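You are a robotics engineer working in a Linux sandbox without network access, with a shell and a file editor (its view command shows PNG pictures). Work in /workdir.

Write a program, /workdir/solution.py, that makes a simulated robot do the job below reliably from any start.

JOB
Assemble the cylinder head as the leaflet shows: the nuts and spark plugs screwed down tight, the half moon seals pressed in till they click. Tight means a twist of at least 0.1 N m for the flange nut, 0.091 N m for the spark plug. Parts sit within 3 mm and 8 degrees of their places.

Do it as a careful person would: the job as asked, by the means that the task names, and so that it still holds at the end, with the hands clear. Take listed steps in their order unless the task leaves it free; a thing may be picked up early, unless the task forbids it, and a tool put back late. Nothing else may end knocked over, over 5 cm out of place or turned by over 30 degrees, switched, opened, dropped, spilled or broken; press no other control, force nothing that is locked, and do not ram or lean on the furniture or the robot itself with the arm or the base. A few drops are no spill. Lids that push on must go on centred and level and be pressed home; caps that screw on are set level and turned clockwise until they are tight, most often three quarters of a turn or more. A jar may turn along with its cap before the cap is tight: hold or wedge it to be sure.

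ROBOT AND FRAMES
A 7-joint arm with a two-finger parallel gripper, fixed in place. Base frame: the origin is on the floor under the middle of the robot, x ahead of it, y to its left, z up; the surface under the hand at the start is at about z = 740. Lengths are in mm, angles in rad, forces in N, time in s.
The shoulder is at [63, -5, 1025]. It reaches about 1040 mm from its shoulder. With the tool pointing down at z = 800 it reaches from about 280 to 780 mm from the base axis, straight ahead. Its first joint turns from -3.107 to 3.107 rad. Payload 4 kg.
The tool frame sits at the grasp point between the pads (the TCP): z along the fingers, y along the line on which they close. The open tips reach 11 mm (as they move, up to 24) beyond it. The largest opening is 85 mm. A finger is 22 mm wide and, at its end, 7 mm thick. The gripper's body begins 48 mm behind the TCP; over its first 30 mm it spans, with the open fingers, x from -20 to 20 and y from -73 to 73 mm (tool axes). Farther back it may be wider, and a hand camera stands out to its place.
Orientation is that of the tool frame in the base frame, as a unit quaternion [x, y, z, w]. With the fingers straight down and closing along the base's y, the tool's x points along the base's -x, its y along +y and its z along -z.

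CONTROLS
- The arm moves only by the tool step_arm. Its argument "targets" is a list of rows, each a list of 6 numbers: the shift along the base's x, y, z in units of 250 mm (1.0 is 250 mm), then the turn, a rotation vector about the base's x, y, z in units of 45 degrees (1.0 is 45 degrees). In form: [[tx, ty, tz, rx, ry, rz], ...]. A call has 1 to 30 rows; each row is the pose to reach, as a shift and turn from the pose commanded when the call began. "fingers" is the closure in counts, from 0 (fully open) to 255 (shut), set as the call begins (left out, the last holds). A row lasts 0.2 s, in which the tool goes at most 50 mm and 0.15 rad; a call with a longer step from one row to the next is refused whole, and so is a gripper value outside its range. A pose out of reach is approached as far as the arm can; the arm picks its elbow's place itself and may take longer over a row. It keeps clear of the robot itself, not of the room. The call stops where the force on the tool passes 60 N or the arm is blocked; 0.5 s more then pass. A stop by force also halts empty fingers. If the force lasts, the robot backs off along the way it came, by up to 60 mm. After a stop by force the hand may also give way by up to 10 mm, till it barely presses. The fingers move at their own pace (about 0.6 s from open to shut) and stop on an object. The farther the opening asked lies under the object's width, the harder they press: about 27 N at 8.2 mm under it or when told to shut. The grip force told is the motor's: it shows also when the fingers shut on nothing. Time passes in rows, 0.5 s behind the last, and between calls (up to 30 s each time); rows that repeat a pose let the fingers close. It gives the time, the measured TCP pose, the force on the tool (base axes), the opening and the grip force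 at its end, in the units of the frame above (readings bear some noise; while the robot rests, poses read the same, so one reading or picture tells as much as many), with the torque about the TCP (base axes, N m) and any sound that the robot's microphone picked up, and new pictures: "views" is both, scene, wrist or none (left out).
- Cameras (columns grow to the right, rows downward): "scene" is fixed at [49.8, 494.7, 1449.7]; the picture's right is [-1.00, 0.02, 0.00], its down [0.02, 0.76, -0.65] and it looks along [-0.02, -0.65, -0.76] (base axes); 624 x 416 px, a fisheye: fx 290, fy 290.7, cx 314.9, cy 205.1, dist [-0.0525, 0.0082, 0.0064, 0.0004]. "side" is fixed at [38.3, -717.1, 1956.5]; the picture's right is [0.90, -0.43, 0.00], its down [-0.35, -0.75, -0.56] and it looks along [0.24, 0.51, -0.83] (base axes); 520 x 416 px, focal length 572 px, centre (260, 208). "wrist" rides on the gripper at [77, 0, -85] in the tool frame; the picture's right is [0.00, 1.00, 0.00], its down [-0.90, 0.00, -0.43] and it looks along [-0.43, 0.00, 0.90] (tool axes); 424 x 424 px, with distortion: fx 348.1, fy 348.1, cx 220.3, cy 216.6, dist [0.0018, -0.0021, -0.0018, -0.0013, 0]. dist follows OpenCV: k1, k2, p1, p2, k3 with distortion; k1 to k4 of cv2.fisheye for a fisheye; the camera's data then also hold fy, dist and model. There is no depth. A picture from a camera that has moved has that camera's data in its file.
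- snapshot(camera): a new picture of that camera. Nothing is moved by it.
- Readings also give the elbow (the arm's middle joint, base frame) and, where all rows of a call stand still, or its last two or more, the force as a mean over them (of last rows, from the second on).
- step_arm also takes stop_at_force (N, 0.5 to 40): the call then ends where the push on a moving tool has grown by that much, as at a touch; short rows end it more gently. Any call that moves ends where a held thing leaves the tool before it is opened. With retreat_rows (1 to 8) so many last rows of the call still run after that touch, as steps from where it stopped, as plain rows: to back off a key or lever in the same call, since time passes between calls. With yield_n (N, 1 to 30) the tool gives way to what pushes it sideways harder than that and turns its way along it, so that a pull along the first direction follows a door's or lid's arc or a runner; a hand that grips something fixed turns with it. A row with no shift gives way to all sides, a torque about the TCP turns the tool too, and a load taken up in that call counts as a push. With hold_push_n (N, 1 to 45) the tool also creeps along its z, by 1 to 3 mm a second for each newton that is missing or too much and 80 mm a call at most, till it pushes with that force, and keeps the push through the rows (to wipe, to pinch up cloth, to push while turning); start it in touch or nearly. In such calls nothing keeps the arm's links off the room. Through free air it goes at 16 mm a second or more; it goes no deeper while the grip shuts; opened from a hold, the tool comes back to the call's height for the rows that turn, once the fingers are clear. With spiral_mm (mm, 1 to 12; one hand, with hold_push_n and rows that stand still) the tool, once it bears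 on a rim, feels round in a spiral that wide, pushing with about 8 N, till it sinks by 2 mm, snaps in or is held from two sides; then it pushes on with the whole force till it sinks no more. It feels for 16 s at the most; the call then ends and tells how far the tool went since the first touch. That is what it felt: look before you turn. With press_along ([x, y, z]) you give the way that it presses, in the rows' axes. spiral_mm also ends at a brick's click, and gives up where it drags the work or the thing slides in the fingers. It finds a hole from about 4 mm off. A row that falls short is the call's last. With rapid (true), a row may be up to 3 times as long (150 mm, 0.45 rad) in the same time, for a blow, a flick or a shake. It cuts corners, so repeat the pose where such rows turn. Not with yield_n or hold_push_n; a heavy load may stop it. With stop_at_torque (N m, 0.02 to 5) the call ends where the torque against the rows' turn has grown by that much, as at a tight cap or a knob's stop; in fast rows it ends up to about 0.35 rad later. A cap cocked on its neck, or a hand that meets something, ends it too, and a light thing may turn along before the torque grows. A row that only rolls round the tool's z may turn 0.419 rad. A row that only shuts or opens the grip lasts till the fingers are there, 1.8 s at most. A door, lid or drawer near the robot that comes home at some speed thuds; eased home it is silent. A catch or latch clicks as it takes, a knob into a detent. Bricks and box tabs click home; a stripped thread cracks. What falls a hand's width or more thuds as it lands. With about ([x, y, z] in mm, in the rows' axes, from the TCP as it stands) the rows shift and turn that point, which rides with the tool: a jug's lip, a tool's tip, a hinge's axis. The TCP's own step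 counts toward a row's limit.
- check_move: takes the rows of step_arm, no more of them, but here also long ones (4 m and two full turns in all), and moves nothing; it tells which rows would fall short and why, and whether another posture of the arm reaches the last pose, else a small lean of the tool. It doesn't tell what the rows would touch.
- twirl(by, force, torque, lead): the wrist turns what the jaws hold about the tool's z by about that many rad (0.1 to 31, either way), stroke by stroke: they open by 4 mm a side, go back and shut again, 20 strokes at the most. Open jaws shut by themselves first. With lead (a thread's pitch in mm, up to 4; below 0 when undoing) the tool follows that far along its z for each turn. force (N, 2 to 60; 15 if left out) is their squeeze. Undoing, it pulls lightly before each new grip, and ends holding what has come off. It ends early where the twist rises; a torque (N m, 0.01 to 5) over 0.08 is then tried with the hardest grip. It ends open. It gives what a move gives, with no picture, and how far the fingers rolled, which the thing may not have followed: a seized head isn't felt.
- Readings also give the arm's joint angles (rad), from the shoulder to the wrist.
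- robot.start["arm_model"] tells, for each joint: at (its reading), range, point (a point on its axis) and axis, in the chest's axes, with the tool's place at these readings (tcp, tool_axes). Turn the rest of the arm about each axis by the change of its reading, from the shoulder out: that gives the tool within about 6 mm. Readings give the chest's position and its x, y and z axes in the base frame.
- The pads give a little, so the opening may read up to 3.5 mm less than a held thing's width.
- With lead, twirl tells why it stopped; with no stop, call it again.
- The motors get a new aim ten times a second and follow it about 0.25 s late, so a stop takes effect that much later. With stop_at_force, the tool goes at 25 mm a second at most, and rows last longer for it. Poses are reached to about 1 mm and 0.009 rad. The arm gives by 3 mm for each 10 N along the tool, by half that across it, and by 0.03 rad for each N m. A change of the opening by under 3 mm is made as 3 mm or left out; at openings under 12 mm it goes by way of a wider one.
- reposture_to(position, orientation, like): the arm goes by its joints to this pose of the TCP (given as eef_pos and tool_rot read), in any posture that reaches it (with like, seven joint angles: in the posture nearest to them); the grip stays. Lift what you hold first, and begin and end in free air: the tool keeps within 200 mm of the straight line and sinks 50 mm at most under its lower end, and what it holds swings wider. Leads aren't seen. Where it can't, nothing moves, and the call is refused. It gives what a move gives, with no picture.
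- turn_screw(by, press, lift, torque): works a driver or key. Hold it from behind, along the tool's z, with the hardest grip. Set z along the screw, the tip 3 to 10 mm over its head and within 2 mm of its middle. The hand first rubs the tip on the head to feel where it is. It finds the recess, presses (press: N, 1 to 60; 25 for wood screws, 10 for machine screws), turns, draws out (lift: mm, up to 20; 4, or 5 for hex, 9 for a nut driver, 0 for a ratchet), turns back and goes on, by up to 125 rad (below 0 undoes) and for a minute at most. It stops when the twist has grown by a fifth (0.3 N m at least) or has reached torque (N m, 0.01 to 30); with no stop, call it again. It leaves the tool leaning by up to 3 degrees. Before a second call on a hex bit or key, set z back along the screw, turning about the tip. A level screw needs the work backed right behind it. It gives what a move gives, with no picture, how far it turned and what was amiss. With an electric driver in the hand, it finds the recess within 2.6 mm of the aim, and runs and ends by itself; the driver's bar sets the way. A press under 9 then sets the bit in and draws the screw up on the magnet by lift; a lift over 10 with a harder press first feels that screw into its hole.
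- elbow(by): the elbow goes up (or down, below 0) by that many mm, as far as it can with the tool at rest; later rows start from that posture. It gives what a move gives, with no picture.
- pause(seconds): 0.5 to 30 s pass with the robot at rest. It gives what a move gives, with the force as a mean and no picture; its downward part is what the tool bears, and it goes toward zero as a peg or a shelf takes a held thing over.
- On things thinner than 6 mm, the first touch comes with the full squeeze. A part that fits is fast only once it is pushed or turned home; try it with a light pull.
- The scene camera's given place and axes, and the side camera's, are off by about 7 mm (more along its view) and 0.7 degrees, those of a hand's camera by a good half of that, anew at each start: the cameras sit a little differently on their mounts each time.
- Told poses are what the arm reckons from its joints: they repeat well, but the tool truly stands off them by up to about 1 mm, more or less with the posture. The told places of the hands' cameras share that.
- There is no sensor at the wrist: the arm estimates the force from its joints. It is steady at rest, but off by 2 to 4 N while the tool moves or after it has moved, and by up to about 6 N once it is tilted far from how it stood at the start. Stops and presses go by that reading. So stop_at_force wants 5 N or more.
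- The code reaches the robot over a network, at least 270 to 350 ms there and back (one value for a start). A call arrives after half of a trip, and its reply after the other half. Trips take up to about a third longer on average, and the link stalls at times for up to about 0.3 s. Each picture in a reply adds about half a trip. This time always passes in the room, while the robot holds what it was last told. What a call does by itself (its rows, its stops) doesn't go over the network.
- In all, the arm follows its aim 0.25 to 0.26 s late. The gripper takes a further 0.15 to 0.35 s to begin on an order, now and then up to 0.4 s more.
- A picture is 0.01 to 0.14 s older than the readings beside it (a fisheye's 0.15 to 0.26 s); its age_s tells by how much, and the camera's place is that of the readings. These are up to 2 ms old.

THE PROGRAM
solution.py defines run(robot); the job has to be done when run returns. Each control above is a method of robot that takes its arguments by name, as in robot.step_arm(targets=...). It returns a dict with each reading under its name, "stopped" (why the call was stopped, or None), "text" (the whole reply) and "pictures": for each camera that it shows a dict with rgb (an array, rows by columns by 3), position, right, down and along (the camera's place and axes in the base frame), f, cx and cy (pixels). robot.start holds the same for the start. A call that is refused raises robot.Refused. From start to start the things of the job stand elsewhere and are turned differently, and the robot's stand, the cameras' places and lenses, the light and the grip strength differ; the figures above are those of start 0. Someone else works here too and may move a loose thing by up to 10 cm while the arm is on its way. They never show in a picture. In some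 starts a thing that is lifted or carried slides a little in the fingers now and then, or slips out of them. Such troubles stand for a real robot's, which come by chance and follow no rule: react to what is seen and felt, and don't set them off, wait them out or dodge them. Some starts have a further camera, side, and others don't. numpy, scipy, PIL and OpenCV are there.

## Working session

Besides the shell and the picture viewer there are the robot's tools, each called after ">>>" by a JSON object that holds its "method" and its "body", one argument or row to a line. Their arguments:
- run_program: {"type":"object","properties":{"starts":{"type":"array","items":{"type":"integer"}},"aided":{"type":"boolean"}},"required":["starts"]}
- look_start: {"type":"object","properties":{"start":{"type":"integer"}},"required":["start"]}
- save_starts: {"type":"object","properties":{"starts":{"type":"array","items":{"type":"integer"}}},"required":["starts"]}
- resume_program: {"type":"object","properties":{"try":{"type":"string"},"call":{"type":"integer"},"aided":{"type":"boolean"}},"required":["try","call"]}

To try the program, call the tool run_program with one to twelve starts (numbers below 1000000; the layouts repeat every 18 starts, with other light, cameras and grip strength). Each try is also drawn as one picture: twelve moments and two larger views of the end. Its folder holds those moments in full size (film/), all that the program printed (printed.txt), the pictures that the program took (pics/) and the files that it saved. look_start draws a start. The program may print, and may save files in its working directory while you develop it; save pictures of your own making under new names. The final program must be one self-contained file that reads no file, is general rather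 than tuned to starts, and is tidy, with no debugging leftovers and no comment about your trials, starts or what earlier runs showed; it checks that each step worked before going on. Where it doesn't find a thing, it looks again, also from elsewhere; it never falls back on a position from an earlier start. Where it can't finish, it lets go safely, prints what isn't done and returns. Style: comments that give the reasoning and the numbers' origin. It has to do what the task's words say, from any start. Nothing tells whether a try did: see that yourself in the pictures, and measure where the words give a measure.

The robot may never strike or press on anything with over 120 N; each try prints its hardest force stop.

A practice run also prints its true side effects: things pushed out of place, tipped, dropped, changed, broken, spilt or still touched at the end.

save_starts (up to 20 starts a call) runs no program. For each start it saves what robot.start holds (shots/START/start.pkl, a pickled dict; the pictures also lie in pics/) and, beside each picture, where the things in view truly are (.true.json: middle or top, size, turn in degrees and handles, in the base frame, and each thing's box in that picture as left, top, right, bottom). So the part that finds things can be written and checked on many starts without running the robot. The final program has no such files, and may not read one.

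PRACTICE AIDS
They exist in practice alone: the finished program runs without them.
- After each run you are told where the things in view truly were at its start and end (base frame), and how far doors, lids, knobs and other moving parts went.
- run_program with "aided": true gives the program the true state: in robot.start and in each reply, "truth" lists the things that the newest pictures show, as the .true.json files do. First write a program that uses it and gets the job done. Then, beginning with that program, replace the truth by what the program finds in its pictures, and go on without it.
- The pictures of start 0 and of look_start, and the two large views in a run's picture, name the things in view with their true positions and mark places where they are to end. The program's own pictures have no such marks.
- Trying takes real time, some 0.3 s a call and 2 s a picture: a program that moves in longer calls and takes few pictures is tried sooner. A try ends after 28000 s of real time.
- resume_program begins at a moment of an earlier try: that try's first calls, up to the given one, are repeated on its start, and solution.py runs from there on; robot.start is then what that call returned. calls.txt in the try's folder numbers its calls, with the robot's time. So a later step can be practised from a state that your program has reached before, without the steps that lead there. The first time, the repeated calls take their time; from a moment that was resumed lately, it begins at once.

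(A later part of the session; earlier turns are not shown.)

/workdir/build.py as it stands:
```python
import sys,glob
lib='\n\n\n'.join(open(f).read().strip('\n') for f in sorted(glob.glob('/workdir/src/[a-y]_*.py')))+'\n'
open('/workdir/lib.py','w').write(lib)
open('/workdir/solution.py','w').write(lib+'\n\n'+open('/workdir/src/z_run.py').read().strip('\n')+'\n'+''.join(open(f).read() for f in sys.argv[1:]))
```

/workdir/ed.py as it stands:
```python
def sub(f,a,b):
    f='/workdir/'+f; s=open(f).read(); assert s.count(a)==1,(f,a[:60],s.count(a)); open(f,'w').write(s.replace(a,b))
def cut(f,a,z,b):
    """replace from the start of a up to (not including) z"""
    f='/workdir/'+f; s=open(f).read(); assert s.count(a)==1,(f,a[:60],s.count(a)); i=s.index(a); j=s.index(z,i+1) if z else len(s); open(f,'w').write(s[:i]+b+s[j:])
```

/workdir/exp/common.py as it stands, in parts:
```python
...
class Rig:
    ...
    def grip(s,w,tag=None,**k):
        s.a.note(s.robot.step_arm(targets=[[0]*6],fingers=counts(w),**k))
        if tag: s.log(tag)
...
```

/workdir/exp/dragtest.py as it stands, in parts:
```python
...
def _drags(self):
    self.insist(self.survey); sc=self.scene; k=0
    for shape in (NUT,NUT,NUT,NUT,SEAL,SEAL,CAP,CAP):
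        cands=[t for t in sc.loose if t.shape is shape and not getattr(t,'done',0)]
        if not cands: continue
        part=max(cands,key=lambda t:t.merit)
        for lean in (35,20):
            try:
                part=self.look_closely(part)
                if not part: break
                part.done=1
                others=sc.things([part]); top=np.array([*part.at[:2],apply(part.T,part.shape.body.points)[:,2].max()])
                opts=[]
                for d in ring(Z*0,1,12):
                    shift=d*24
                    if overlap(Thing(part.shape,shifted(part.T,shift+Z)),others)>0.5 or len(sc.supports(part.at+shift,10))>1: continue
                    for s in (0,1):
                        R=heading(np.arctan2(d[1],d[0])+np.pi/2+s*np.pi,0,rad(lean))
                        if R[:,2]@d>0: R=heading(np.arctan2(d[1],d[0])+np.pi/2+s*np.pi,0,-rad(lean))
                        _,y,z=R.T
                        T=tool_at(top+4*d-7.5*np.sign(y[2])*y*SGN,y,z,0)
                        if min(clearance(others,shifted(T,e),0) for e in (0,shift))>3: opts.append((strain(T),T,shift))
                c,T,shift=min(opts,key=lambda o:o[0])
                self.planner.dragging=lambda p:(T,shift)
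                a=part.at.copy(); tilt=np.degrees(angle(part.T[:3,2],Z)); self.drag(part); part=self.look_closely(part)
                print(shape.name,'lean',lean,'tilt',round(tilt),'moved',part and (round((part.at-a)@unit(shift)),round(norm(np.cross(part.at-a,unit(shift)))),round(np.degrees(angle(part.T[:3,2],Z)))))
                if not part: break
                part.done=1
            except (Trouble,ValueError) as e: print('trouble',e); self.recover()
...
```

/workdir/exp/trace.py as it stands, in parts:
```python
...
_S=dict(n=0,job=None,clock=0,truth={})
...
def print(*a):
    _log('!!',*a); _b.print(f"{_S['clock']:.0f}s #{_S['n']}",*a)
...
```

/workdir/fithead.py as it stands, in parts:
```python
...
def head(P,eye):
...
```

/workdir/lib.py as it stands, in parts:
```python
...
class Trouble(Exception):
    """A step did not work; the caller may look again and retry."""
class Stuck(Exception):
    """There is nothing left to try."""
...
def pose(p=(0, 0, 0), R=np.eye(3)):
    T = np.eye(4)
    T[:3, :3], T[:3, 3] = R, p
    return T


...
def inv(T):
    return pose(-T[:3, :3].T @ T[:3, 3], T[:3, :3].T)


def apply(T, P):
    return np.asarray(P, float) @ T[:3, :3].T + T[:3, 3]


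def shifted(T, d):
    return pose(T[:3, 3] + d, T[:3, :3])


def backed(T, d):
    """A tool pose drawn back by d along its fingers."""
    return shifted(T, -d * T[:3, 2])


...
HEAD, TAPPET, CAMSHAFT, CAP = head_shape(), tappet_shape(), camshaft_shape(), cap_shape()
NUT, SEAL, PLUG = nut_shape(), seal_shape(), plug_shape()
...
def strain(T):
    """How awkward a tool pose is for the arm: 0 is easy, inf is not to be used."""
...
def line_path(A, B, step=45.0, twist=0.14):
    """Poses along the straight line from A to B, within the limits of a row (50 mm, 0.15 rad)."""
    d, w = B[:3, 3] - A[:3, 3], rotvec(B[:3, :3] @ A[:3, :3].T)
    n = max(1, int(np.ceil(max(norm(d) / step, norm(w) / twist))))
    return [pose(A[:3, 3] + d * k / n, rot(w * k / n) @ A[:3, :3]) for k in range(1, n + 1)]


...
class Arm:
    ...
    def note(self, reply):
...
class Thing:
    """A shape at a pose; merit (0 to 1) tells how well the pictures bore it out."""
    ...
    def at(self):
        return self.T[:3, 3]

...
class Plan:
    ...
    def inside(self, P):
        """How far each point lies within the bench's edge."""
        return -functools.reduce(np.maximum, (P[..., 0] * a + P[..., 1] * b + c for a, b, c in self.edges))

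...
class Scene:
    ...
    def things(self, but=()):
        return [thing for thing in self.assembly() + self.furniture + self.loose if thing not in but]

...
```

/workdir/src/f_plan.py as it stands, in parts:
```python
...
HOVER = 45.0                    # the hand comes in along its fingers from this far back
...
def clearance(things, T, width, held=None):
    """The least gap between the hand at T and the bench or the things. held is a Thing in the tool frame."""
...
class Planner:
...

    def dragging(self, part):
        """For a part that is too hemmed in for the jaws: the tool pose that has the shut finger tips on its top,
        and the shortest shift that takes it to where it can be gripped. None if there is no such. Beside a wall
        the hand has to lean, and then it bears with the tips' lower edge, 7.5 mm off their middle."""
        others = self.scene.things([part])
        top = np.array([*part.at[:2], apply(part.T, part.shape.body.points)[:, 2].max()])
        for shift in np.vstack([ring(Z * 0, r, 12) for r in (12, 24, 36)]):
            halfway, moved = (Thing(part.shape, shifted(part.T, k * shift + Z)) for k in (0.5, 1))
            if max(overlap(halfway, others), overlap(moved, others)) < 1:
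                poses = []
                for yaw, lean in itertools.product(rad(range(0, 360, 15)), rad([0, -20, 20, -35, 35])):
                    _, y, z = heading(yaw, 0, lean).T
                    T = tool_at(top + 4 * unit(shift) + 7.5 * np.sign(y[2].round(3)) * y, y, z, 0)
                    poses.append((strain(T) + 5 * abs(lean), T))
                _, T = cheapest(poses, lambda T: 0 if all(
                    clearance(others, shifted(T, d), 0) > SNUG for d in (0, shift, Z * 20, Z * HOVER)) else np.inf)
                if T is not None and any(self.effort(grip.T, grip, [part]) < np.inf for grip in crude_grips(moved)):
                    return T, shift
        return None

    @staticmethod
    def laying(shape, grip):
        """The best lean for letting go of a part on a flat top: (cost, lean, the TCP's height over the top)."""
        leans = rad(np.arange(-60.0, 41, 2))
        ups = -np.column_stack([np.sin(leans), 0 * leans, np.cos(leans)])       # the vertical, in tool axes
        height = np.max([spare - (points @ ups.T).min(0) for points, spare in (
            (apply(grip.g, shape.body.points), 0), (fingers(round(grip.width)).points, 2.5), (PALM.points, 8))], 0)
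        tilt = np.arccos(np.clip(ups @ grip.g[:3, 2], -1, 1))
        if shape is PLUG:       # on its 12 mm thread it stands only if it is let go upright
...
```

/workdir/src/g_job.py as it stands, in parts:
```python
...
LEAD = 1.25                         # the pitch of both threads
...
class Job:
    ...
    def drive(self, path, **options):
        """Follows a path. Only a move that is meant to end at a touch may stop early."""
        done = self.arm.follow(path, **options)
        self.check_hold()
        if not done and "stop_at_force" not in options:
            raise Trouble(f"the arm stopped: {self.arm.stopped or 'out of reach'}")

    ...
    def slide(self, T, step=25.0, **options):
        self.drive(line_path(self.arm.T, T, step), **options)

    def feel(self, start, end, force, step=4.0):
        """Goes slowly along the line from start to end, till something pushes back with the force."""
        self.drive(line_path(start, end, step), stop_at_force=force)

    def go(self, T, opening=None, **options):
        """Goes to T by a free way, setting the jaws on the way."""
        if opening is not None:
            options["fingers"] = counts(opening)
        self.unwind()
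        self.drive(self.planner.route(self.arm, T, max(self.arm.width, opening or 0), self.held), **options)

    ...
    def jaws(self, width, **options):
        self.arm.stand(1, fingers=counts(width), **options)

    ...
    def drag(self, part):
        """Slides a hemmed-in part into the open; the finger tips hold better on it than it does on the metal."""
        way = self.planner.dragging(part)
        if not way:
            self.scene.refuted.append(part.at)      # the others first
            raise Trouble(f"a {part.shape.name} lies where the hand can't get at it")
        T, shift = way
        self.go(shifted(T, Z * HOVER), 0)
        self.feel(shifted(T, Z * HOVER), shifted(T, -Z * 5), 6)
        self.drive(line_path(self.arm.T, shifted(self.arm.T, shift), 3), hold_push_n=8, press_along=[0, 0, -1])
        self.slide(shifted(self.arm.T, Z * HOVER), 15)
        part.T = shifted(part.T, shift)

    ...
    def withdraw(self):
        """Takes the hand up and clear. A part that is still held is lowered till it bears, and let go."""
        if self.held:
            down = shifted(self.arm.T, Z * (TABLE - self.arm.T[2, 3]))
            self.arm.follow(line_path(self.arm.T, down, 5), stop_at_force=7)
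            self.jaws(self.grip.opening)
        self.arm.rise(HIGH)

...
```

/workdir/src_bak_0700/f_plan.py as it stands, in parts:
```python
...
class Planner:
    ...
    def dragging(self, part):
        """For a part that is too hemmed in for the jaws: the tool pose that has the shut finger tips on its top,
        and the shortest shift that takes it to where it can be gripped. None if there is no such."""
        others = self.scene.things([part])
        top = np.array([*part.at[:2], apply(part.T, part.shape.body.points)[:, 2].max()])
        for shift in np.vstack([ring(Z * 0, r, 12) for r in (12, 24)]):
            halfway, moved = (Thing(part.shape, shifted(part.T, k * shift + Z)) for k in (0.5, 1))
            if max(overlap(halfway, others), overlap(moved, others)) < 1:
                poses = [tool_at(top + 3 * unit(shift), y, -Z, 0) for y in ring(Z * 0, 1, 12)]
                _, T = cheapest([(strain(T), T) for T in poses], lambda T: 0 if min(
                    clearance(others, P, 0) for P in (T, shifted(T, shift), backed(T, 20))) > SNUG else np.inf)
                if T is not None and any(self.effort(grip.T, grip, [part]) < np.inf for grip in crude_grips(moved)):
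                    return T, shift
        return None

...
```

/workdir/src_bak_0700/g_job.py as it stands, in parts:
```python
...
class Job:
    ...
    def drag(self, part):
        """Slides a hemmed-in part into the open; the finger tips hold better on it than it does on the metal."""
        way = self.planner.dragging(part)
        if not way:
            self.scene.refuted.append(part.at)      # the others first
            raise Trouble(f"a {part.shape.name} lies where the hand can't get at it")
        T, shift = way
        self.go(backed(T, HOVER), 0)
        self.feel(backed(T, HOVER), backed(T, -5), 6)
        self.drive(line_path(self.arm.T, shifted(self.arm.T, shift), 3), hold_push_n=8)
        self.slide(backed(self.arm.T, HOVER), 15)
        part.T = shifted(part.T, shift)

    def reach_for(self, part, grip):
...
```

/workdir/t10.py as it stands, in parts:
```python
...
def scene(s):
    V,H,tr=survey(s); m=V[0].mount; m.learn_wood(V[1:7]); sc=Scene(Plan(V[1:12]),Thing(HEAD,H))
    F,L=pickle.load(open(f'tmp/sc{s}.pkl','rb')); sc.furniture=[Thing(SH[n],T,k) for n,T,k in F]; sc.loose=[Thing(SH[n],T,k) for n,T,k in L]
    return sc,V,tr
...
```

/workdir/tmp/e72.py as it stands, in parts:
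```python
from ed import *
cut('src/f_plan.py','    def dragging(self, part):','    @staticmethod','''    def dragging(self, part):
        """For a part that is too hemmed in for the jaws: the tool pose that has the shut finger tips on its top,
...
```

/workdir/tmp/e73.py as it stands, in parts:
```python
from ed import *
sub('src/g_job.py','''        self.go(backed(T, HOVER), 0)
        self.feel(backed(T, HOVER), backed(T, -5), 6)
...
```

```bash
cd /workdir && grep -h 'drag<' runs/042_start0/log.txt | grep -v 'go<' | cut -c1-200 | head -40; grep -h 'drag<' runs/042_start9/log.txt | grep -v 'go<' | cut -c1-200 | head -6
```

```text
#21 102s drag<_drags 13 {'stop_at_force': 6} [-131.6 -161.4   13.3] F [-2.  -0.1  3.5] w 0.0  stopped in row 13: the force on the tool changed by as much as was asked
#22 104s drag<_drags 8 {'hold_push_n': 8, 'press_along': [0, 0, -1]} [-153.8 -160.1   12.8] F [ 1.2 -1.   9.4] w 0.0 
#23 106s drag<_drags 3  [-155.2 -158.6   53.6] F [-1.3  0.6 -0.6] w 0.0 
#29 125s drag<_drags 13 {'stop_at_force': 6} [-154.2 -158.1   11.8] F [-0.1  0.7  2.9] w 0.0  stopped in row 13: the force on the tool changed by as much as was asked
#30 128s drag<_drags 8 {'hold_push_n': 8, 'press_along': [0, 0, -1]} [-174.6 -168.2   11.8] F [2.8 1.7 7. ] w 0.0 
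#31 129s drag<_drags 3  [-176.7 -168.    53.2] F [-0.2  0.1 -0.1] w 0.0 
#37 150s drag<_drags 13 {'stop_at_force': 6} [-409.8 -168.5   21.8] F [0.1 0.5 0.9] w 0.0  stopped in row 13: the force on the tool changed by as much as was asked
#38 153s drag<_drags 8 {'hold_push_n': 8, 'press_along': [0, 0, -1]} [-416.8 -150.9   10.9] F [ 2.9 -5.   6.6] w 0.0 
#39 154s drag<_drags 3  [-418.6 -145.9   50.3] F [-0.8  0.4 -1.8] w 0.0 
#45 178s drag<_drags 13 {'stop_at_force': 6} [-369.   -47.4   22. ] F [-1.3  1.3  2.4] w 0.0  stopped in row 13: the force on the tool changed by as much as was asked
#46 180s drag<_drags 8 {'hold_push_n': 8, 'press_along': [0, 0, -1]} [-371.8  -71.4   11. ] F [0.7 2.7 2.8] w 0.0 
#47 182s drag<_drags 3  [-371.4  -71.3   55.7] F [-0.7  1.  -0.7] w 0.0 
#53 206s drag<_drags 13 {'stop_at_force': 6} [-408.9 -168.9   22.1] F [0.5 1.8 2.9] w 0.0 
#54 209s drag<_drags 8 {'hold_push_n': 8, 'press_along': [0, 0, -1]} [-419.2 -146.6   10.8] F [0.7 0.4 0.3] w 0.0 
#55 210s drag<_drags 3  [-418.1 -146.6   55.8] F [-0.4  1.4 -2.2] w 0.0 
#61 236s drag<_drags 13 {'stop_at_force': 6} [ 168.3 -176.5   16.6] F [0.4 0.9 5.5] w 0.0 
#62 238s drag<_drags 8 {'hold_push_n': 8, 'press_along': [0, 0, -1]} [ 166.1 -200.3   18.4] F [0.6 3.6 8.9] w 0.0 
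#63 239s drag<_drags 3  [ 165.6 -199.8   58. ] F [ 0.1  0.8 -0.7] w 0.0 
#69 262s drag<_drags 13 {'stop_at_force': 6} [ 169.5 -186.7   15.7] F [-1.4  0.9  1.9] w 0.0  stopped in row 13: the force on the tool changed by as much as was asked
#70 264s drag<_drags 8 {'hold_push_n': 8, 'press_along': [0, 0, -1]} [ 158.  -204.6   14.9] F [2.8 3.8 8.3] w 0.0 
#71 266s drag<_drags 3  [ 154.6 -205.6   55.7] F [ 0.2  1.1 -0.5] w 0.0 
#77 289s drag<_drags 13 {'stop_at_force': 6} [  54.6 -223.6   19.3] F [2.1 1.7 0.9] w 0.0  stopped in row 13: the force on the tool changed by as much as was asked
#78 292s drag<_drags 8 {'hold_push_n': 8, 'press_along': [0, 0, -1]} [  77.4 -213.6   10.5] F [ 1.8  1.2 -0.6] w 0.0 
#79 293s drag<_drags 3  [  77.5 -213.9   56.2] F [ 1.7  1.1 -2.8] w 0.0 
#85 334s drag<_drags 13 {'stop_at_force': 6} [  60.4 -218.8   15.6] F [1.4 0.8 0.2] w 0.0  stopped in row 13: the force on the tool changed by as much as was asked
#86 336s drag<_drags 8 {'hold_push_n': 8, 'press_along': [0, 0, -1]} [  81.8 -208.5    6.5] F [ 1.4 -0.1 -0.5] w 0.0 
#87 337s drag<_drags 3  [  82.4 -209.6   52.5] F [ 1.3  0.8 -2. ] w 0.0 
#93 382s drag<_drags 13 {'stop_at_force': 6} [-355.9 -127.4   29.3] F [-1.  -0.9  1.3] w 0.0  stopped in row 13: the force on the tool changed by as much as was asked
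#94 384s drag<_drags 8 {'hold_push_n': 8, 'press_along': [0, 0, -1]} [-380.  -124.7   26.1] F [-0.8  0.2  4.2] w 0.0 
#95 385s drag<_drags 3  [-379.7 -124.9   69.2] F [-1.2 -1.2 -1.1] w 0.0 
#101 436s drag<_drags 13 {'stop_at_force': 6} [-359.8 -124.1   27.6] F [1.2 0.2 3.9] w 0.0  stopped in row 13: the force on the tool changed by as much as was asked
#102 438s drag<_drags 8 {'hold_push_n': 8, 'press_along': [0, 0, -1]} [-348.8 -145.5   27.5] F [3.7 3.9 9. ] w 0.0 
#103 440s drag<_drags 3  [-349.7 -146.2   67.8] F [ 0.1 -0.1 -1.4] w 0.0 
#109 491s drag<_drags 13 {'stop_at_force': 6} [-345.9  121.    20.4] F [-1.8 -0.9  1.6] w 0.0  stopped in row 13: the force on the tool changed by as much as was asked
#110 494s drag<_drags 8 {'hold_push_n': 8, 'press_along': [0, 0, -1]} [-368.6  122.9   20.2] F [ 1.8 -0.7  7.3] w 0.0 
#111 495s drag<_drags 3  [-369.5  124.3   61. ] F [-3.1  0.2 -1.1] w 0.0 
#117 516s drag<_drags 13 {'stop_at_force': 6} [-366.9  122.    18.9] F [-0.2  0.6 -0.1] w 0.0  stopped in row 13: the force on the tool changed by as much as was asked
#118 518s drag<_drags 8 {'hold_push_n': 8, 'press_along': [0, 0, -1]} [-386.1  134.5   18.8] F [ 2.5 -2.   7.6] w 0.0 
#119 520s drag<_drags 3  [-386.6  136.3   60.5] F [-0.5  0.1 -2.2] w 0.0 
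#21 102s drag<_drags 13 {'stop_at_force': 6} [ 270.9 -198.6   13.5] F [-1.6  1.9  1.1] w 0.0  stopped in row 13: the force on the tool changed by as much as was asked
#22 104s drag<_drags 8 {'hold_push_n': 8, 'press_along': [0, 0, -1]} [ 292.4 -198.9   13.1] F [-2.9  1.9  8.4] w 0.0 
#23 106s drag<_drags 3  [ 294.8 -199.6   55.1] F [ 1.8  0.9 -1.8] w 0.0 
#29 126s drag<_drags 13 {'stop_at_force': 6} [ 291.7 -199.6   12.2] F [0.3 1.2 3.3] w 0.0  stopped in row 13: the force on the tool changed by as much as was asked
#30 128s drag<_drags 8 {'hold_push_n': 8, 'press_along': [0, 0, -1]} [ 313.8 -200.4   11.8] F [-3.2  2.5  9.2] w 0.0 
#31 130s drag<_drags 3  [ 315.2 -200.9   53.4] F [ 1.1  1.3 -0.5] w 0.0 
```

```bash
cd /workdir && cat > tmp/e74.py <<'E'
from ed import *
sub('src/g_job.py','''        self.drive(line_path(self.arm.T, shifted(self.arm.T, shift), 3), hold_push_n=8, press_along=[0, 0, -1])
''','''        start = self.arm.T      # the push takes a second to build up
        self.drive([start] * 6 + line_path(start, shifted(start, shift), 3), hold_push_n=8, press_along=[0, 0, -1])
''')
sub('src/f_plan.py','''                    poses.append((strain(T) + 5 * abs(lean), T))''','''                    poses.append((strain(T) + strain(shifted(T, Z * HOVER)) + 5 * abs(lean), T))''')
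E
./py tmp/e74.py; sed -i 's/for shape in (NUT,NUT,NUT,NUT,SEAL,SEAL,CAP,CAP):/for shape in (NUT,NUT,NUT,NUT,CAP,SEAL):/' exp/dragtest.py; ./py build.py exp/trace.py exp/dragtest.py
```

```text
(no output)
```

>>> {"method": "run_program", "body": {
  "starts": [0,12],
  "aided": true
}}

```text
start 0: the program ran to its end; ended at 380 s after 90 calls; force stops 0; side effects: none; picture: runs/043_start0/film.png
truly, at the start (base frame, mm): cylinder head middle [389.0, 34.0, 803.0], turned 97.0 degrees; bucket tappet middle [406.0, 336.0, 761.0], turned -175.0 degrees; bucket tappet middle [404.0, 292.0, 761.0], turned -95.0 degrees; bucket tappet middle [475.0, 357.0, 761.0], turned -95.0 degrees; bucket tappet middle [451.0, 296.0, 761.0], turned 65.0 degrees; camshaft middle [450.0, -235.0, 781.0], turned 0.0 degrees; cam bearing cap middle [284.0, -329.0, 749.0], turned 0.0 degrees; cam bearing cap middle [532.0, -311.0, 758.0], turned -112.0 degrees; flange nut middle [456.0, -331.0, 754.0], turned -54.0 degrees; flange nut middle [577.0, -358.0, 754.0], turned -117.0 degrees; flange nut middle [374.0, -426.0, 745.0], turned -72.0 degrees; flange nut middle [541.0, -83.0, 745.0], turned 86.0 degrees; spark plug middle [335.0, 369.0, 782.0], turned -95.0 degrees; spark plug middle [329.0, 299.0, 782.0], turned -95.0 degrees; half moon seal middle [524.0, 219.0, 748.0], turned -94.0 degrees; half moon seal middle [581.0, 113.0, 749.0], turned 129.0 degrees
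truly, at the end (base frame, mm): cylinder head middle [389.0, 34.0, 803.0], turned 97.0 degrees; bucket tappet middle [406.0, 336.0, 761.0], turned -175.0 degrees; bucket tappet middle [404.0, 292.0, 761.0], turned -95.0 degrees; bucket tappet middle [475.0, 357.0, 761.0], turned -95.0 degrees; bucket tappet middle [451.0, 296.0, 761.0], turned 65.0 degrees; camshaft middle [450.0, -235.0, 781.0], turned 0.0 degrees; cam bearing cap middle [284.0, -329.0, 749.0], turned 0.0 degrees; cam bearing cap middle [532.0, -311.0, 758.0], turned -112.0 degrees; flange nut middle [456.0, -331.0, 754.0], turned -54.0 degrees; flange nut middle [579.0, -358.0, 754.0], turned -122.0 degrees; flange nut middle [374.0, -426.0, 745.0], turned -72.0 degrees; flange nut middle [555.0, -126.0, 745.0], turned 86.0 degrees; spark plug middle [335.0, 369.0, 782.0], turned -95.0 degrees; spark plug middle [329.0, 299.0, 782.0], turned -95.0 degrees; half moon seal middle [550.0, 212.0, 748.0], turned -84.0 degrees; half moon seal middle [581.0, 113.0, 749.0], turned 129.0 degrees
108s #25 flange nut lean 35 tilt 0 moved (23, 1, 0)
132s #33 flange nut lean 20 tilt 0 moved (23, 1, 0)
158s #41 flange nut lean 35 tilt 0 moved None
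183s #49 flange nut lean 35 tilt 0 moved None
208s #57 flange nut lean 35 tilt 0 moved None
235s #65 bearing cap lean 35 tilt 0 moved (0, 0, 0)
290s #73 bearing cap lean 20 tilt 0 moved (0, 0, 0)
351s #81 half moon seal lean 35 tilt 91 moved (11, 0, 90)
376s #89 half moon seal lean 20 tilt 91 moved (16, 2, 91)
376s #89 The cylinder head is assembled.
380s #90 end

start 12: the program ran to its end; ended at 430 s after 108 calls; force stops 0; side effects: none; picture: runs/043_start12/film.png
truly, at the start (base frame, mm): cylinder head middle [341.0, 354.0, 803.0], turned -45.0 degrees; bucket tappet middle [86.0, 573.0, 761.0], turned -47.0 degrees; bucket tappet middle [145.0, 529.0, 761.0], turned 7.0 degrees; bucket tappet middle [133.0, 617.0, 761.0], turned -47.0 degrees; bucket tappet middle [181.0, 566.0, 761.0], turned -47.0 degrees; camshaft middle [520.0, 187.0, 781.0], turned 45.0 degrees; cam bearing cap middle [585.0, -13.0, 749.0], turned -119.0 degrees; cam bearing cap middle [632.0, 67.0, 755.0], turned -130.0 degrees; flange nut middle [567.0, 110.0, 754.0], turned -145.0 degrees; flange nut middle [546.0, -54.0, 745.0], turned -25.0 degrees; flange nut middle [522.0, 374.0, 745.0], turned -109.0 degrees; flange nut middle [449.0, 16.0, 745.0], turned -89.0 degrees; spark plug middle [32.0, 521.0, 782.0], turned -47.0 degrees; spark plug middle [80.0, 470.0, 782.0], turned -47.0 degrees; half moon seal middle [217.0, 708.0, 750.0], turned -25.0 degrees; half moon seal middle [158.0, 346.0, 749.0], turned -121.0 degrees
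truly, at the end (base frame, mm): cylinder head middle [341.0, 354.0, 803.0], turned -45.0 degrees; bucket tappet middle [86.0, 573.0, 761.0], turned -47.0 degrees; bucket tappet middle [145.0, 529.0, 761.0], turned 7.0 degrees; bucket tappet middle [133.0, 617.0, 761.0], turned -47.0 degrees; bucket tappet middle [181.0, 566.0, 761.0], turned -47.0 degrees; camshaft middle [520.0, 187.0, 781.0], turned 45.0 degrees; cam bearing cap middle [643.0, 18.0, 749.0], turned -127.0 degrees; cam bearing cap middle [648.0, 44.0, 749.0], turned -128.0 degrees; flange nut middle [584.0, 97.0, 754.0], turned -121.0 degrees; flange nut middle [577.0, -27.0, 745.0], turned -24.0 degrees; flange nut middle [550.0, 350.0, 745.0], turned -108.0 degrees; flange nut middle [449.0, 16.0, 745.0], turned -89.0 degrees; spark plug middle [32.0, 521.0, 782.0], turned -47.0 degrees; spark plug middle [80.0, 470.0, 782.0], turned -47.0 degrees; half moon seal middle [217.0, 708.0, 750.0], turned -25.0 degrees; half moon seal middle [158.0, 344.0, 749.0], turned -123.0 degrees
121s #27 flange nut lean 35 tilt 0 moved (18, 2, 0)
149s #35 flange nut lean 20 tilt 0 moved (21, 1, 0)
178s #43 flange nut lean 35 tilt 0 moved None
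205s #51 flange nut lean 35 tilt 0 moved (10, 3, 96)
230s #59 flange nut lean 20 tilt 96 moved (12, 4, 179)
258s #67 flange nut lean 35 tilt 0 moved (22, 1, 0)
283s #75 flange nut lean 20 tilt 0 moved (20, 1, 0)
311s #83 bearing cap lean 35 tilt 10 moved (10, 1, 8)
336s #91 bearing cap lean 20 tilt 8 moved (15, 5, 0)
366s #99 half moon seal lean 35 tilt 0 moved (0, 1, 8)
410s #107 half moon seal lean 20 tilt 7 moved (3, 9, 141)
410s #107 The cylinder head is assembled.
430s #108 end
```

```bash
cd /workdir && cat > tmp/e75.py <<'E'
from ed import *
old=open('/workdir/src_bak_0700/f_plan.py').read()
i=old.index('    def dragging(self, part):'); j=old.index('    @staticmethod',i)
cut('src/f_plan.py','    def dragging(self, part):','    @staticmethod',old[i:j].replace('for r in (12, 24)','for r in (12, 24, 36)'))
cut('src/g_job.py','        self.go(shifted(T, Z * HOVER), 0)','        part.T = shifted(part.T, shift)','''        self.go(backed(T, HOVER), 0)
        self.feel(backed(T, HOVER), backed(T, -5), 6)
        start = self.arm.T          # the push takes a second to build up
        self.drive([start] * 6 + line_path(start, shifted(start, shift), 3), hold_push_n=8)
        self.slide(backed(self.arm.T, HOVER), 15)
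''')
E
./py tmp/e75.py; diff -r src src_bak_0700; cat > exp/walldrop.py <<'E'

# ---- development: let go of parts low down beside the head's walls
import random as _r
_carry=Job.carry_to; _D={}
def _carry_drop(self,seat):
    sh=self.held.shape; key=(sh.name,tuple(seat[:3,3].round()))
    if 'seed' not in _D: _D['seed']=1; _r.seed(int(self.scene.head.at[0]*1000))
    if key not in _D and sh in (NUT,TAPPET,CAP) and (sh is NUT or _r.random()<.5):
        _D[key]=1; H=self.scene.head.T
        for _ in range(200):
            side=_r.choice('ffbbs'); r=sh.body.radius*.8+_r.uniform(2,8)
            p={'f':(_r.uniform(-140,140),56.5+r),'b':(_r.uniform(-140,140),-103.5-r),'s':(_r.uniform(-140,140),-52.6-r)}[side]
            T=pose(apply(H,[*p,0]),self.arm.T[:3,:3]); T[:3,3]-=T[:3,:3]@self.held.at
            for z in range(30,170,6):
                P=shifted(T,Z*z)
                if clearance(self.scene.things(),P,self.grip.opening,self.held)>3: break
            if strain(P)<np.inf and self.scene.plan.inside(P[:3,3])>70: break
        self.go(P); held=self.held; self.held=None
        self.jaws(self.grip.opening)
        self.lost=Thing(sh,self.arm.T@held.T)
        raise Trouble(f"DROPPED {sh.name} at {apply(inv(H),self.lost.at).round()}")
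    return _carry(self,seat)
Job.carry_to=_carry_drop
_S['budget']=9000
_install=Job.install
def _install_on(self,shape,seat):
    if shape in (SEAL,PLUG): return
    try: _install(self,shape,seat)
    except Stuck as e:
        print('STUCK',e)
        if self.held: self.withdraw(); self.held=None
Job.install=_install_on
def _screw(self,shape,seat,found):
    self.held=None; self.arm.note(self.robot.twirl(by=12,lead=LEAD,torque=.15)); self.slide(backed(self.arm.T,HOVER),15); self.scene.fitted.append((shape,seat)); raise Stuck('(screwing skipped)')
Job.screw_down=_screw
E
./py build.py exp/trace.py exp/walldrop.py
```

```text
diff -r src/f_plan.py src_bak_0700/f_plan.py
13c13
<     TAPPET: Handling([(Y, 28, Z * 0), (Z, 24, Z * 0)], 3, 24, 12),
---
>     TAPPET: Handling([(Y, 28, Z * 0)], 3, 24, 12),
16c16
<     NUT: Handling([(Y, 13, Z * 1), (Z, 11, Z * 0)], -2, 6, 8.5),
---
>     NUT: Handling([(Y, 13, Z * 1)], -2, 6, 8.5),
63d62
<     shallowest = -2.5 if shape is NUT and abs(part.T[2, 2]) > 0.9 else 0.5  # at a pinch, its top 2 mm will do
80,82c79,80
<             for depth in np.arange(deepest, shallowest, -3.5):
<                 cost = (4 / (np.clip(depth, 0, 11 - abs(shift)) + 1) + max(0, -depth)
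<                         + lean ** 2 + 2 * abs(y[2]) + (axis is Z))
---
>             for depth in np.arange(deepest, 0.5, -3.5):
>                 cost = 4 / (min(depth, 11 - abs(shift)) + 1) + lean ** 2 + 2 * abs(y[2]) + (axis is Z)
267c265
<         for shift in np.vstack([ring(Z * 0, r, 12) for r in (12, 24, 36)]):
---
>         for shift in np.vstack([ring(Z * 0, r, 12) for r in (12, 24)]):
diff -r src/g_job.py src_bak_0700/g_job.py
257,258c257
<         start = self.arm.T          # the push takes a second to build up
<         self.drive([start] * 6 + line_path(start, shifted(start, shift), 3), hold_push_n=8)
---
>         self.drive(line_path(self.arm.T, shifted(self.arm.T, shift), 3), hold_push_n=8)
```

>>> {"method": "run_program", "body": {
  "starts": [54,55,57,68,70],
  "aided": true
}}

```text
start 54: the program ran to its end; ended at 2551 s after 465 calls; force stops 0; side effects: none; picture: runs/044_start54/film.png
truly, at the start (base frame, mm): cylinder head middle [389.0, 34.0, 803.0], turned 97.0 degrees; bucket tappet middle [406.0, 336.0, 761.0], turned -175.0 degrees; bucket tappet middle [404.0, 292.0, 761.0], turned -95.0 degrees; bucket tappet middle [475.0, 357.0, 761.0], turned -95.0 degrees; bucket tappet middle [451.0, 296.0, 761.0], turned 65.0 degrees; camshaft middle [450.0, -235.0, 781.0], turned 0.0 degrees; cam bearing cap middle [284.0, -329.0, 749.0], turned 0.0 degrees; cam bearing cap middle [532.0, -311.0, 758.0], turned -112.0 degrees; flange nut middle [456.0, -331.0, 754.0], turned -54.0 degrees; flange nut middle [374.0, -426.0, 745.0], turned -72.0 degrees; flange nut middle [541.0, -83.0, 745.0], turned 86.0 degrees; spark plug middle [335.0, 369.0, 782.0], turned -95.0 degrees; spark plug middle [329.0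, 299.0, 782.0], turned -95.0 degrees; half moon seal middle [524.0, 219.0, 748.0], turned -94.0 degrees; half moon seal middle [581.0, 113.0, 749.0], turned 129.0 degrees; cylinder head leaflet middle [721.0, -32.0, 873.0], turned -88.0 degrees
truly, at the end (base frame, mm): cylinder head middle [389.0, 34.0, 803.0], turned 97.0 degrees; bucket tappet middle [377.0, -71.0, 813.0], turned 56.0 degrees; bucket tappet middle [371.0, -15.0, 813.0], turned -132.0 degrees; bucket tappet middle [360.0, 78.0, 813.0], turned -38.0 degrees; bucket tappet middle [353.0, 134.0, 813.0], turned 119.0 degrees; camshaft middle [366.0, 31.0, 838.0], turned 97.0 degrees; cam bearing cap middle [357.0, 106.0, 847.0], turned 97.0 degrees; cam bearing cap middle [374.0, -44.0, 847.0], turned -83.0 degrees; flange nut middle [399.0, -40.0, 867.0], turned -21.0 degrees; flange nut middle [428.0, 81.0, 791.0], turned -110.0 degrees; flange nut middle [349.0, -46.0, 867.0], turned -21.0 degrees; flange nut middle [435.0, -2.0, 791.0], turned 93.0 degrees; spark plug middle [335.0, 369.0, 782.0], turned -95.0 degrees; spark plug middle [329.0, 299.0, 782.0], turned -95.0 degrees; half moon seal middle [524.0, 219.0, 748.0], turned -94.0 degrees; half moon seal middle [581.0, 113.0, 749.0], turned 129.0 degrees
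 where the hand can't get at it.
591s #171 Trying again: a flange nut lies where the hand can't get at it.
638s #176 Trying again: a flange nut lies where the hand can't get at it.
761s #191 STUCK (screwing skipped)
792s #201 Trying again: DROPPED flange nut at [-41. -65. 107.].
835s #214 Trying again: a flange nut lies where the hand can't get at it.
882s #219 Trying again: a flange nut lies where the hand can't get at it.
926s #224 Trying again: a flange nut lies where the hand can't get at it.
1044s #239 STUCK (screwing skipped)
1066s #245 Trying again: a flange nut lies where the hand can't get at it.
1112s #250 Trying again: a flange nut lies where the hand can't get at it.
1272s #289 Trying again: a flange nut lies where the hand can't get at it.
1316s #294 Trying again: a flange nut lies where the hand can't get at it.
1360s #299 Trying again: a flange nut lies where the hand can't get at it.
1404s #304 Trying again: a flange nut lies where the hand can't get at it.
1466s #311 Trying again: a flange nut lies where the hand can't get at it.
1512s #316 Trying again: a flange nut lies where the hand can't get at it.
1574s #323 Trying again: a flange nut lies where the hand can't get at it.
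1618s #328 Trying again: a flange nut lies where the hand can't get at it.
1671s #335 Trying again: a flange nut lies where the hand can't get at it.
1716s #340 Trying again: a flange nut lies where the hand can't get at it.
1747s #341 STUCK the flange nut could not be fitted
1908s #383 Trying again: a flange nut lies where the hand can't get at it.
1954s #388 Trying again: a flange nut lies where the hand can't get at it.
2014s #395 Trying again: a flange nut lies where the hand can't get at it.
2073s #402 Trying again: a flange nut lies where the hand can't get at it.
2117s #407 Trying again: a flange nut lies where the hand can't get at it.
2164s #412 Trying again: a flange nut lies where the hand can't get at it.
2225s #419 Trying again: a flange nut lies where the hand can't get at it.
2272s #424 Trying again: a flange nut lies where the hand can't get at it.
2318s #429 Trying again: a flange nut lies where the hand can't get at it.
2362s #434 Trying again: a flange nut lies where the hand can't get at it.
2406s #439 Trying again: a flange nut lies where the hand can't get at it.
2453s #444 Trying again: a flange nut lies where the hand can't get at it.
2485s #445 STUCK the flange nut could not be fitted
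2549s #464 The cylinder head is assembled.
2551s #465 end

start 55: the program ran to its end; ended at 2059 s after 453 calls; force stops 0; side effects: none; picture: runs/044_start55/film.png
truly, at the start (base frame, mm): cylinder head middle [542.0, -174.0, 803.0], turned -71.0 degrees; bucket tappet middle [534.0, 120.0, 761.0], turned -21.0 degrees; bucket tappet middle [515.0, 75.0, 761.0], turned -90.0 degrees; bucket tappet middle [580.0, 145.0, 761.0], turned -90.0 degrees; bucket tappet middle [580.0, 75.0, 761.0], turned -90.0 degrees; camshaft middle [550.0, -435.0, 781.0], turned 0.0 degrees; cam bearing cap middle [426.0, -555.0, 758.0], turned 162.0 degrees; cam bearing cap middle [693.0, -523.0, 756.0], turned -47.0 degrees; flange nut middle [590.0, -529.0, 754.0], turned 135.0 degrees; flange nut middle [386.0, -341.0, 745.0], turned -3.0 degrees; flange nut middle [470.0, -601.0, 747.0], turned -14.0 degrees; flange nut middle [505.0, -663.0, 745.0], turned -143.0 degrees; spark plug middle [440.0, 145.0, 782.0], turned -90.0 degrees; spark plug middle [440.0, 75.0, 782.0], turned -90.0 degrees; half moon seal middle [382.0, 57.0, 749.0], turned 11.0 degrees; half moon seal middle [634.0, 98.0, 758.0], turned 31.0 degrees
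truly, at the end (base frame, mm): cylinder head middle [542.0, -174.0, 803.0], turned -71.0 degrees; bucket tappet middle [598.0, -264.0, 813.0], turned 60.0 degrees; bucket tappet middle [532.0, -68.0, 813.0], turned -175.0 degrees; bucket tappet middle [580.0, -210.0, 813.0], turned 180.0 degrees; bucket tappet middle [550.0, -121.0, 813.0], turned -166.0 degrees; camshaft middle [565.0, -165.0, 838.0], turned 109.0 degrees; cam bearing cap middle [540.0, -95.0, 847.0], turned 109.0 degrees; cam bearing cap middle [589.0, -237.0, 847.0], turned -71.0 degrees; flange nut middle [565.0, -245.0, 867.0], turned 172.0 degrees; flange nut middle [565.0, -87.0, 867.0], turned 171.0 degrees; flange nut middle [655.0, -223.0, 745.0], turned 108.0 degrees; flange nut middle [517.0, -103.0, 867.0], turned -8.0 degrees; spark plug middle [440.0, 145.0, 782.0], turned -90.0 degrees; spark plug middle [440.0, 75.0, 782.0], turned -90.0 degrees; half moon seal middle [382.0, 57.0, 749.0], turned 11.0 degrees; half moon seal middle [634.0, 98.0, 758.0], turned 31.0 degrees
191s #51 Trying again: DROPPED tappet at [130.  74.  60.].
233s #64 Trying again: the tappet slipped out of the jaws.
466s #136 Trying again: DROPPED bearing cap at [ -36. -138.   29.].
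548s #161 Trying again: DROPPED bearing cap at [-64.  91.  48.].
711s #212 Trying again: DROPPED flange nut at [  15. -114.   54.].
856s #240 STUCK (screwing skipped)
883s #250 Trying again: DROPPED flange nut at [ 116. -116.   54.].
1028s #280 STUCK (screwing skipped)
1101s #302 Trying again: DROPPED flange nut at [ 84.  67. 108.].
1124s #309 Trying again: a flange nut lies where the hand can't get at it.
1277s #335 STUCK (screwing skipped)
1297s #340 Trying again: a flange nut lies where the hand can't get at it.
1485s #382 Trying again: a flange nut lies where the hand can't get at it.
1532s #387 Trying again: a flange nut lies where the hand can't get at it.
1578s #392 Trying again: a flange nut lies where the hand can't get at it.
1626s #397 Trying again: a flange nut lies where the hand can't get at it.
1674s #402 Trying again: a flange nut lies where the hand can't get at it.
1719s #407 Trying again: a flange nut lies where the hand can't get at it.
1768s #412 Trying again: a flange nut lies where the hand can't get at it.
1816s #417 Trying again: a flange nut lies where the hand can't get at it.
1862s #422 Trying again: a flange nut lies where the hand can't get at it.
1910s #427 Trying again: a flange nut lies where the hand can't get at it.
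1959s #432 Trying again: a flange nut lies where the hand can't get at it.
1990s #433 STUCK the flange nut could not be fitted
2057s #452 The cylinder head is assembled.
2058s #453 end

start 57: the program ran to its end; ended at 2059 s after 450 calls; force stops 0; side effects: none; picture: runs/044_start57/film.png
truly, at the start (base frame, mm): cylinder head middle [410.0, -18.0, 803.0], turned -92.0 degrees; bucket tappet middle [406.0, 329.0, 761.0], turned 56.0 degrees; bucket tappet middle [415.0, 260.0, 761.0], turned -92.0 degrees; bucket tappet middle [482.0, 328.0, 761.0], turned -92.0 degrees; bucket tappet middle [468.0, 286.0, 761.0], turned -102.0 degrees; camshaft middle [450.0, -235.0, 781.0], turned 0.0 degrees; cam bearing cap middle [409.0, -447.0, 749.0], turned 140.0 degrees; cam bearing cap middle [396.0, -332.0, 758.0], turned -99.0 degrees; flange nut middle [495.0, -307.0, 754.0], turned 150.0 degrees; flange nut middle [543.0, 66.0, 745.0], turned -79.0 degrees; flange nut middle [338.0, -370.0, 754.0], turned -40.0 degrees; flange nut middle [533.0, -463.0, 745.0], turned -12.0 degrees; spark plug middle [342.0, 332.0, 782.0], turned -92.0 degrees; spark plug middle [340.0, 262.0, 782.0], turned -92.0 degrees; half moon seal middle [275.0, 236.0, 749.0], turned 38.0 degrees; cylinder head leaflet middle [723.0, -14.0, 873.0], turned -90.0 degrees
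truly, at the end (base frame, mm): cylinder head middle [410.0, -18.0, 803.0], turned -92.0 degrees; bucket tappet middle [437.0, 85.0, 813.0], turned 102.0 degrees; bucket tappet middle [436.0, 28.0, 813.0], turned -44.0 degrees; bucket tappet middle [431.0, -121.0, 813.0], turned 168.0 degrees; bucket tappet middle [433.0, -65.0, 813.0], turned 138.0 degrees; camshaft middle [434.0, -18.0, 838.0], turned 88.0 degrees; cam bearing cap middle [432.0, -94.0, 847.0], turned 88.0 degrees; cam bearing cap middle [437.0, 57.0, 847.0], turned -92.0 degrees; flange nut middle [407.0, -92.0, 867.0], turned -90.0 degrees; flange nut middle [367.0, -93.0, 791.0], turned -80.0 degrees; flange nut middle [461.0, 56.0, 867.0], turned -149.0 degrees; flange nut middle [411.0, 57.0, 867.0], turned 91.0 degrees; spark plug middle [342.0, 332.0, 782.0], turned -92.0 degrees; spark plug middle [340.0, 262.0, 782.0], turned -92.0 degrees; half moon seal middle [275.0, 236.0, 749.0], turned 38.0 degrees; camshaft board middle [450.0, -290.0, 760.0], turned -90.0 degrees
242s #65 Trying again: DROPPED tappet at [-54.  73. 102.].
418s #123 Trying again: DROPPED bearing cap at [-22.  91. 108.].
733s #199 Trying again: DROPPED flange nut at [-123.   70.  108.].
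836s #216 STUCK (screwing skipped)
868s #226 Trying again: DROPPED flange nut at [ -27. -117.   54.].
1019s #255 STUCK (screwing skipped)
1084s #276 Trying again: DROPPED flange nut at [ -24. -116.   55.].
1243s #305 STUCK (screwing skipped)
1275s #316 Trying again: DROPPED flange nut at [ 77. -65. 108.].
1328s #332 Trying again: a flange nut lies where the hand can't get at it.
1377s #338 Trying again: a flange nut lies where the hand can't get at it.
1425s #343 Trying again: a flange nut lies where the hand can't get at it.
1472s #349 Trying again: a flange nut lies where the hand can't get at it.
1659s #392 Trying again: a flange nut lies where the hand can't get at it.
1708s #398 Trying again: a flange nut lies where the hand can't get at it.
1766s #406 Trying again: a flange nut lies where the hand can't get at it.
1815s #412 Trying again: a flange nut lies where the hand can't get at it.
1864s #418 Trying again: a flange nut lies where the hand can't get at it.
1912s #424 Trying again: a flange nut lies where the hand can't get at it.
1960s #429 Trying again: a flange nut lies where the hand can't get at it.
1992s #430 STUCK the flange nut could not be fitted
2058s #449 The cylinder head is assembled.
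2059s #450 end

start 68: the program ran to its end; ended at 2665 s after 516 calls; force stops 0; side effects: none; picture: runs/044_start68/film.png
truly, at the start (base frame, mm): cylinder head middle [380.0, 401.0, 803.0], turned -34.0 degrees; bucket tappet middle [115.0, 594.0, 761.0], turned -47.0 degrees; bucket tappet middle [156.0, 572.0, 761.0], turned 118.0 degrees; bucket tappet middle [162.0, 639.0, 761.0], turned -47.0 degrees; bucket tappet middle [210.0, 588.0, 761.0], turned -47.0 degrees; camshaft middle [526.0, 210.0, 781.0], turned 45.0 degrees; cam bearing cap middle [361.0, 211.0, 749.0], turned 22.0 degrees; cam bearing cap middle [784.0, 147.0, 749.0], turned 85.0 degrees; flange nut middle [587.0, 178.0, 754.0], turned -45.0 degrees; flange nut middle [706.0, 215.0, 754.0], turned 48.0 degrees; flange nut middle [462.0, 64.0, 749.0], turned 66.0 degrees; flange nut middle [585.0, 98.0, 754.0], turned 170.0 degrees; spark plug middle [60.0, 542.0, 782.0], turned -47.0 degrees; spark plug middle [108.0, 492.0, 782.0], turned -47.0 degrees; half moon seal middle [61.0, 605.0, 758.0], turned -147.0 degrees; half moon seal middle [167.0, 393.0, 749.0], turned 177.0 degrees
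truly, at the end (base frame, mm): cylinder head middle [380.0, 401.0, 803.0], turned -34.0 degrees; bucket tappet middle [355.0, 447.0, 813.0], turned -2.0 degrees; bucket tappet middle [433.0, 395.0, 813.0], turned 4.0 degrees; bucket tappet middle [308.0, 479.0, 813.0], turned 36.0 degrees; bucket tappet middle [480.0, 365.0, 813.0], turned -162.0 degrees; camshaft middle [394.0, 421.0, 838.0], turned 146.0 degrees; cam bearing cap middle [332.0, 463.0, 847.0], turned 146.0 degrees; cam bearing cap middle [456.0, 380.0, 847.0], turned 147.0 degrees; flange nut middle [345.0, 484.0, 867.0], turned 148.0 degrees; flange nut middle [317.0, 442.0, 867.0], turned 89.0 degrees; flange nut middle [321.0, 390.0, 791.0], turned 170.0 degrees; spark plug middle [60.0, 542.0, 782.0], turned -47.0 degrees; spark plug middle [108.0, 492.0, 782.0], turned -47.0 degrees; half moon seal middle [62.0, 604.0, 758.0], turned -147.0 degrees; half moon seal middle [167.0, 393.0, 749.0], turned 177.0 degrees; cylinder head leaflet middle [560.0, 593.0, 873.0], turned -47.0 degrees
 at [-43. -67. 108.].
712s #214 Trying again: a flange nut lies where the hand can't get at it.
760s #220 Trying again: a flange nut lies where the hand can't get at it.
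908s #245 STUCK (screwing skipped)
925s #250 Trying again: a flange nut lies where the hand can't get at it.
989s #261 Trying again: DROPPED flange nut at [90. 71. 78.].
1057s #273 Trying again: the jaws did not shut on the flange nut as they should.
1074s #278 Trying again: a flange nut lies where the hand can't get at it.
1205s #293 STUCK (screwing skipped)
1223s #298 Trying again: a flange nut lies where the hand can't get at it.
1268s #303 Trying again: a flange nut lies where the hand can't get at it.
1431s #341 Trying again: a flange nut lies where the hand can't get at it.
1520s #350 Trying again: the jaws did not shut on the flange nut as they should.
1542s #356 Trying again: a flange nut lies where the hand can't get at it.
1591s #361 Trying again: a flange nut lies where the hand can't get at it.
1640s #367 Trying again: a flange nut lies where the hand can't get at it.
1688s #373 Trying again: a flange nut lies where the hand can't get at it.
1738s #378 Trying again: a flange nut lies where the hand can't get at it.
1783s #383 Trying again: a flange nut lies where the hand can't get at it.
1831s #389 Trying again: a flange nut lies where the hand can't get at it.
1882s #395 Trying again: a flange nut lies where the hand can't get at it.
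1913s #396 STUCK the flange nut could not be fitted
2043s #432 Trying again: a flange nut lies where the hand can't get at it.
2092s #438 Trying again: a flange nut lies where the hand can't get at it.
2138s #443 Trying again: a flange nut lies where the hand can't get at it.
2186s #449 Trying again: a flange nut lies where the hand can't get at it.
2232s #454 Trying again: a flange nut lies where the hand can't get at it.
2281s #460 Trying again: a flange nut lies where the hand can't get at it.
2326s #465 Trying again: a flange nut lies where the hand can't get at it.
2372s #470 Trying again: a flange nut lies where the hand can't get at it.
2422s #476 Trying again: a flange nut lies where the hand can't get at it.
2470s #482 Trying again: a flange nut lies where the hand can't get at it.
2516s #487 Trying again: a flange nut lies where the hand can't get at it.
2565s #493 Trying again: a flange nut lies where the hand can't get at it.
2597s #494 STUCK the flange nut could not be fitted
2664s #515 The cylinder head is assembled.
2665s #516 end

start 70: the program ran to its end; ended at 2967 s after 612 calls; force stops 0; side effects: none; picture: runs/044_start70/film.png
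truly, at the start (base frame, mm): cylinder head middle [512.0, 277.0, 803.0], turned -44.0 degrees; bucket tappet middle [226.0, 502.0, 761.0], turned -45.0 degrees; bucket tappet middle [276.0, 453.0, 761.0], turned -45.0 degrees; bucket tappet middle [301.0, 538.0, 761.0], turned -141.0 degrees; bucket tappet middle [322.0, 499.0, 761.0], turned -45.0 degrees; camshaft middle [661.0, 117.0, 781.0], turned 45.0 degrees; cam bearing cap middle [438.0, 132.0, 749.0], turned 95.0 degrees; cam bearing cap middle [905.0, 172.0, 749.0], turned 136.0 degrees; flange nut middle [725.0, 65.0, 754.0], turned -153.0 degrees; flange nut middle [553.0, -29.0, 745.0], turned 12.0 degrees; flange nut middle [785.0, -39.0, 745.0], turned 55.0 degrees; flange nut middle [626.0, 327.0, 745.0], turned -56.0 degrees; spark plug middle [173.0, 449.0, 782.0], turned -45.0 degrees; spark plug middle [223.0, 400.0, 782.0], turned -45.0 degrees; half moon seal middle [204.0, 578.0, 749.0], turned 145.0 degrees; half moon seal middle [185.0, 344.0, 749.0], turned 4.0 degrees
truly, at the end (base frame, mm): cylinder head middle [512.0, 277.0, 803.0], turned -44.0 degrees; bucket tappet middle [603.0, 223.0, 813.0], turned -20.0 degrees; bucket tappet middle [562.0, 262.0, 813.0], turned -126.0 degrees; bucket tappet middle [454.0, 366.0, 813.0], turned 99.0 degrees; bucket tappet middle [495.0, 328.0, 813.0], turned -159.0 degrees; camshaft middle [528.0, 295.0, 838.0], turned 136.0 degrees; cam bearing cap middle [582.0, 243.0, 847.0], turned -44.0 degrees; cam bearing cap middle [475.0, 347.0, 847.0], turned -44.0 degrees; flange nut middle [600.0, 261.0, 867.0], turned -42.0 degrees; flange nut middle [492.0, 365.0, 867.0], turned 77.0 degrees; flange nut middle [457.0, 329.0, 867.0],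 turned 78.0 degrees; flange nut middle [503.0, 406.0, 745.0], turned 46.0 degrees; spark plug middle [173.0, 449.0, 782.0], turned -45.0 degrees; spark plug middle [223.0, 400.0, 782.0], turned -45.0 degrees; half moon seal middle [204.0, 578.0, 749.0], turned 145.0 degrees; half moon seal middle [185.0, 344.0, 749.0], turned 4.0 degrees
156s #38 Trying again: DROPPED tappet at [ -88. -121.   47.].
250s #66 Trying again: DROPPED tappet at [-133. -122.   48.].
394s #107 Trying again: DROPPED tappet at [-16.  77.  72.].
635s #179 Trying again: DROPPED bearing cap at [103. -84. 114.].
854s #225 Trying again: DROPPED flange nut at [ 41.  72. 107.].
876s #232 Trying again: a flange nut lies where the hand can't get at it.
958s #241 Trying again: the jaws did not shut on the flange nut as they should.
1078s #266 STUCK (screwing skipped)
1116s #277 Trying again: DROPPED flange nut at [108. -65. 108.].
1270s #312 STUCK (screwing skipped)
1286s #316 Trying again: a flange nut lies where the hand can't get at it.
1333s #321 Trying again: a flange nut lies where the hand can't get at it.
1427s #331 Trying again: the jaws did not shut on the flange nut as they should.
1492s #341 Trying again: the jaws did not shut on the flange nut as they should.
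1516s #347 Trying again: a flange nut lies where the hand can't get at it.
1563s #352 Trying again: a flange nut lies where the hand can't get at it.
1642s #361 Trying again: the jaws did not shut on the flange nut as they should.
1659s #366 Trying again: a flange nut lies where the hand can't get at it.
1823s #403 Trying again: a flange nut lies where the hand can't get at it.
1905s #412 Trying again: the jaws did not shut on the flange nut as they should.
1923s #417 Trying again: a flange nut lies where the hand can't get at it.
2034s #440 Trying again: DROPPED flange nut at [-113.   70.  108.].
2036s #441 STUCK the flange nut could not be fitted
2095s #451 Trying again: the jaws did not shut on the flange nut as they should.
2119s #457 Trying again: a flange nut lies where the hand can't get at it.
2201s #466 Trying again: the jaws did not shut on the flange nut as they should.
2225s #472 Trying again: a flange nut lies where the hand can't get at it.
2310s #481 Trying again: the jaws did not shut on the flange nut as they should.
2328s #486 Trying again: a flange nut lies where the hand can't get at it.
2382s #492 Trying again: a flange nut lies where the hand can't get at it.
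2575s #535 Trying again: a flange nut lies where the hand can't get at it.
2621s #540 Trying again: a flange nut lies where the hand can't get at it.
2752s #562 Trying again: DROPPED flange nut at [  66. -114.   71.].
2892s #591 STUCK (screwing skipped)
2966s #611 The cylinder head is assembled.
2967s #612 end
```

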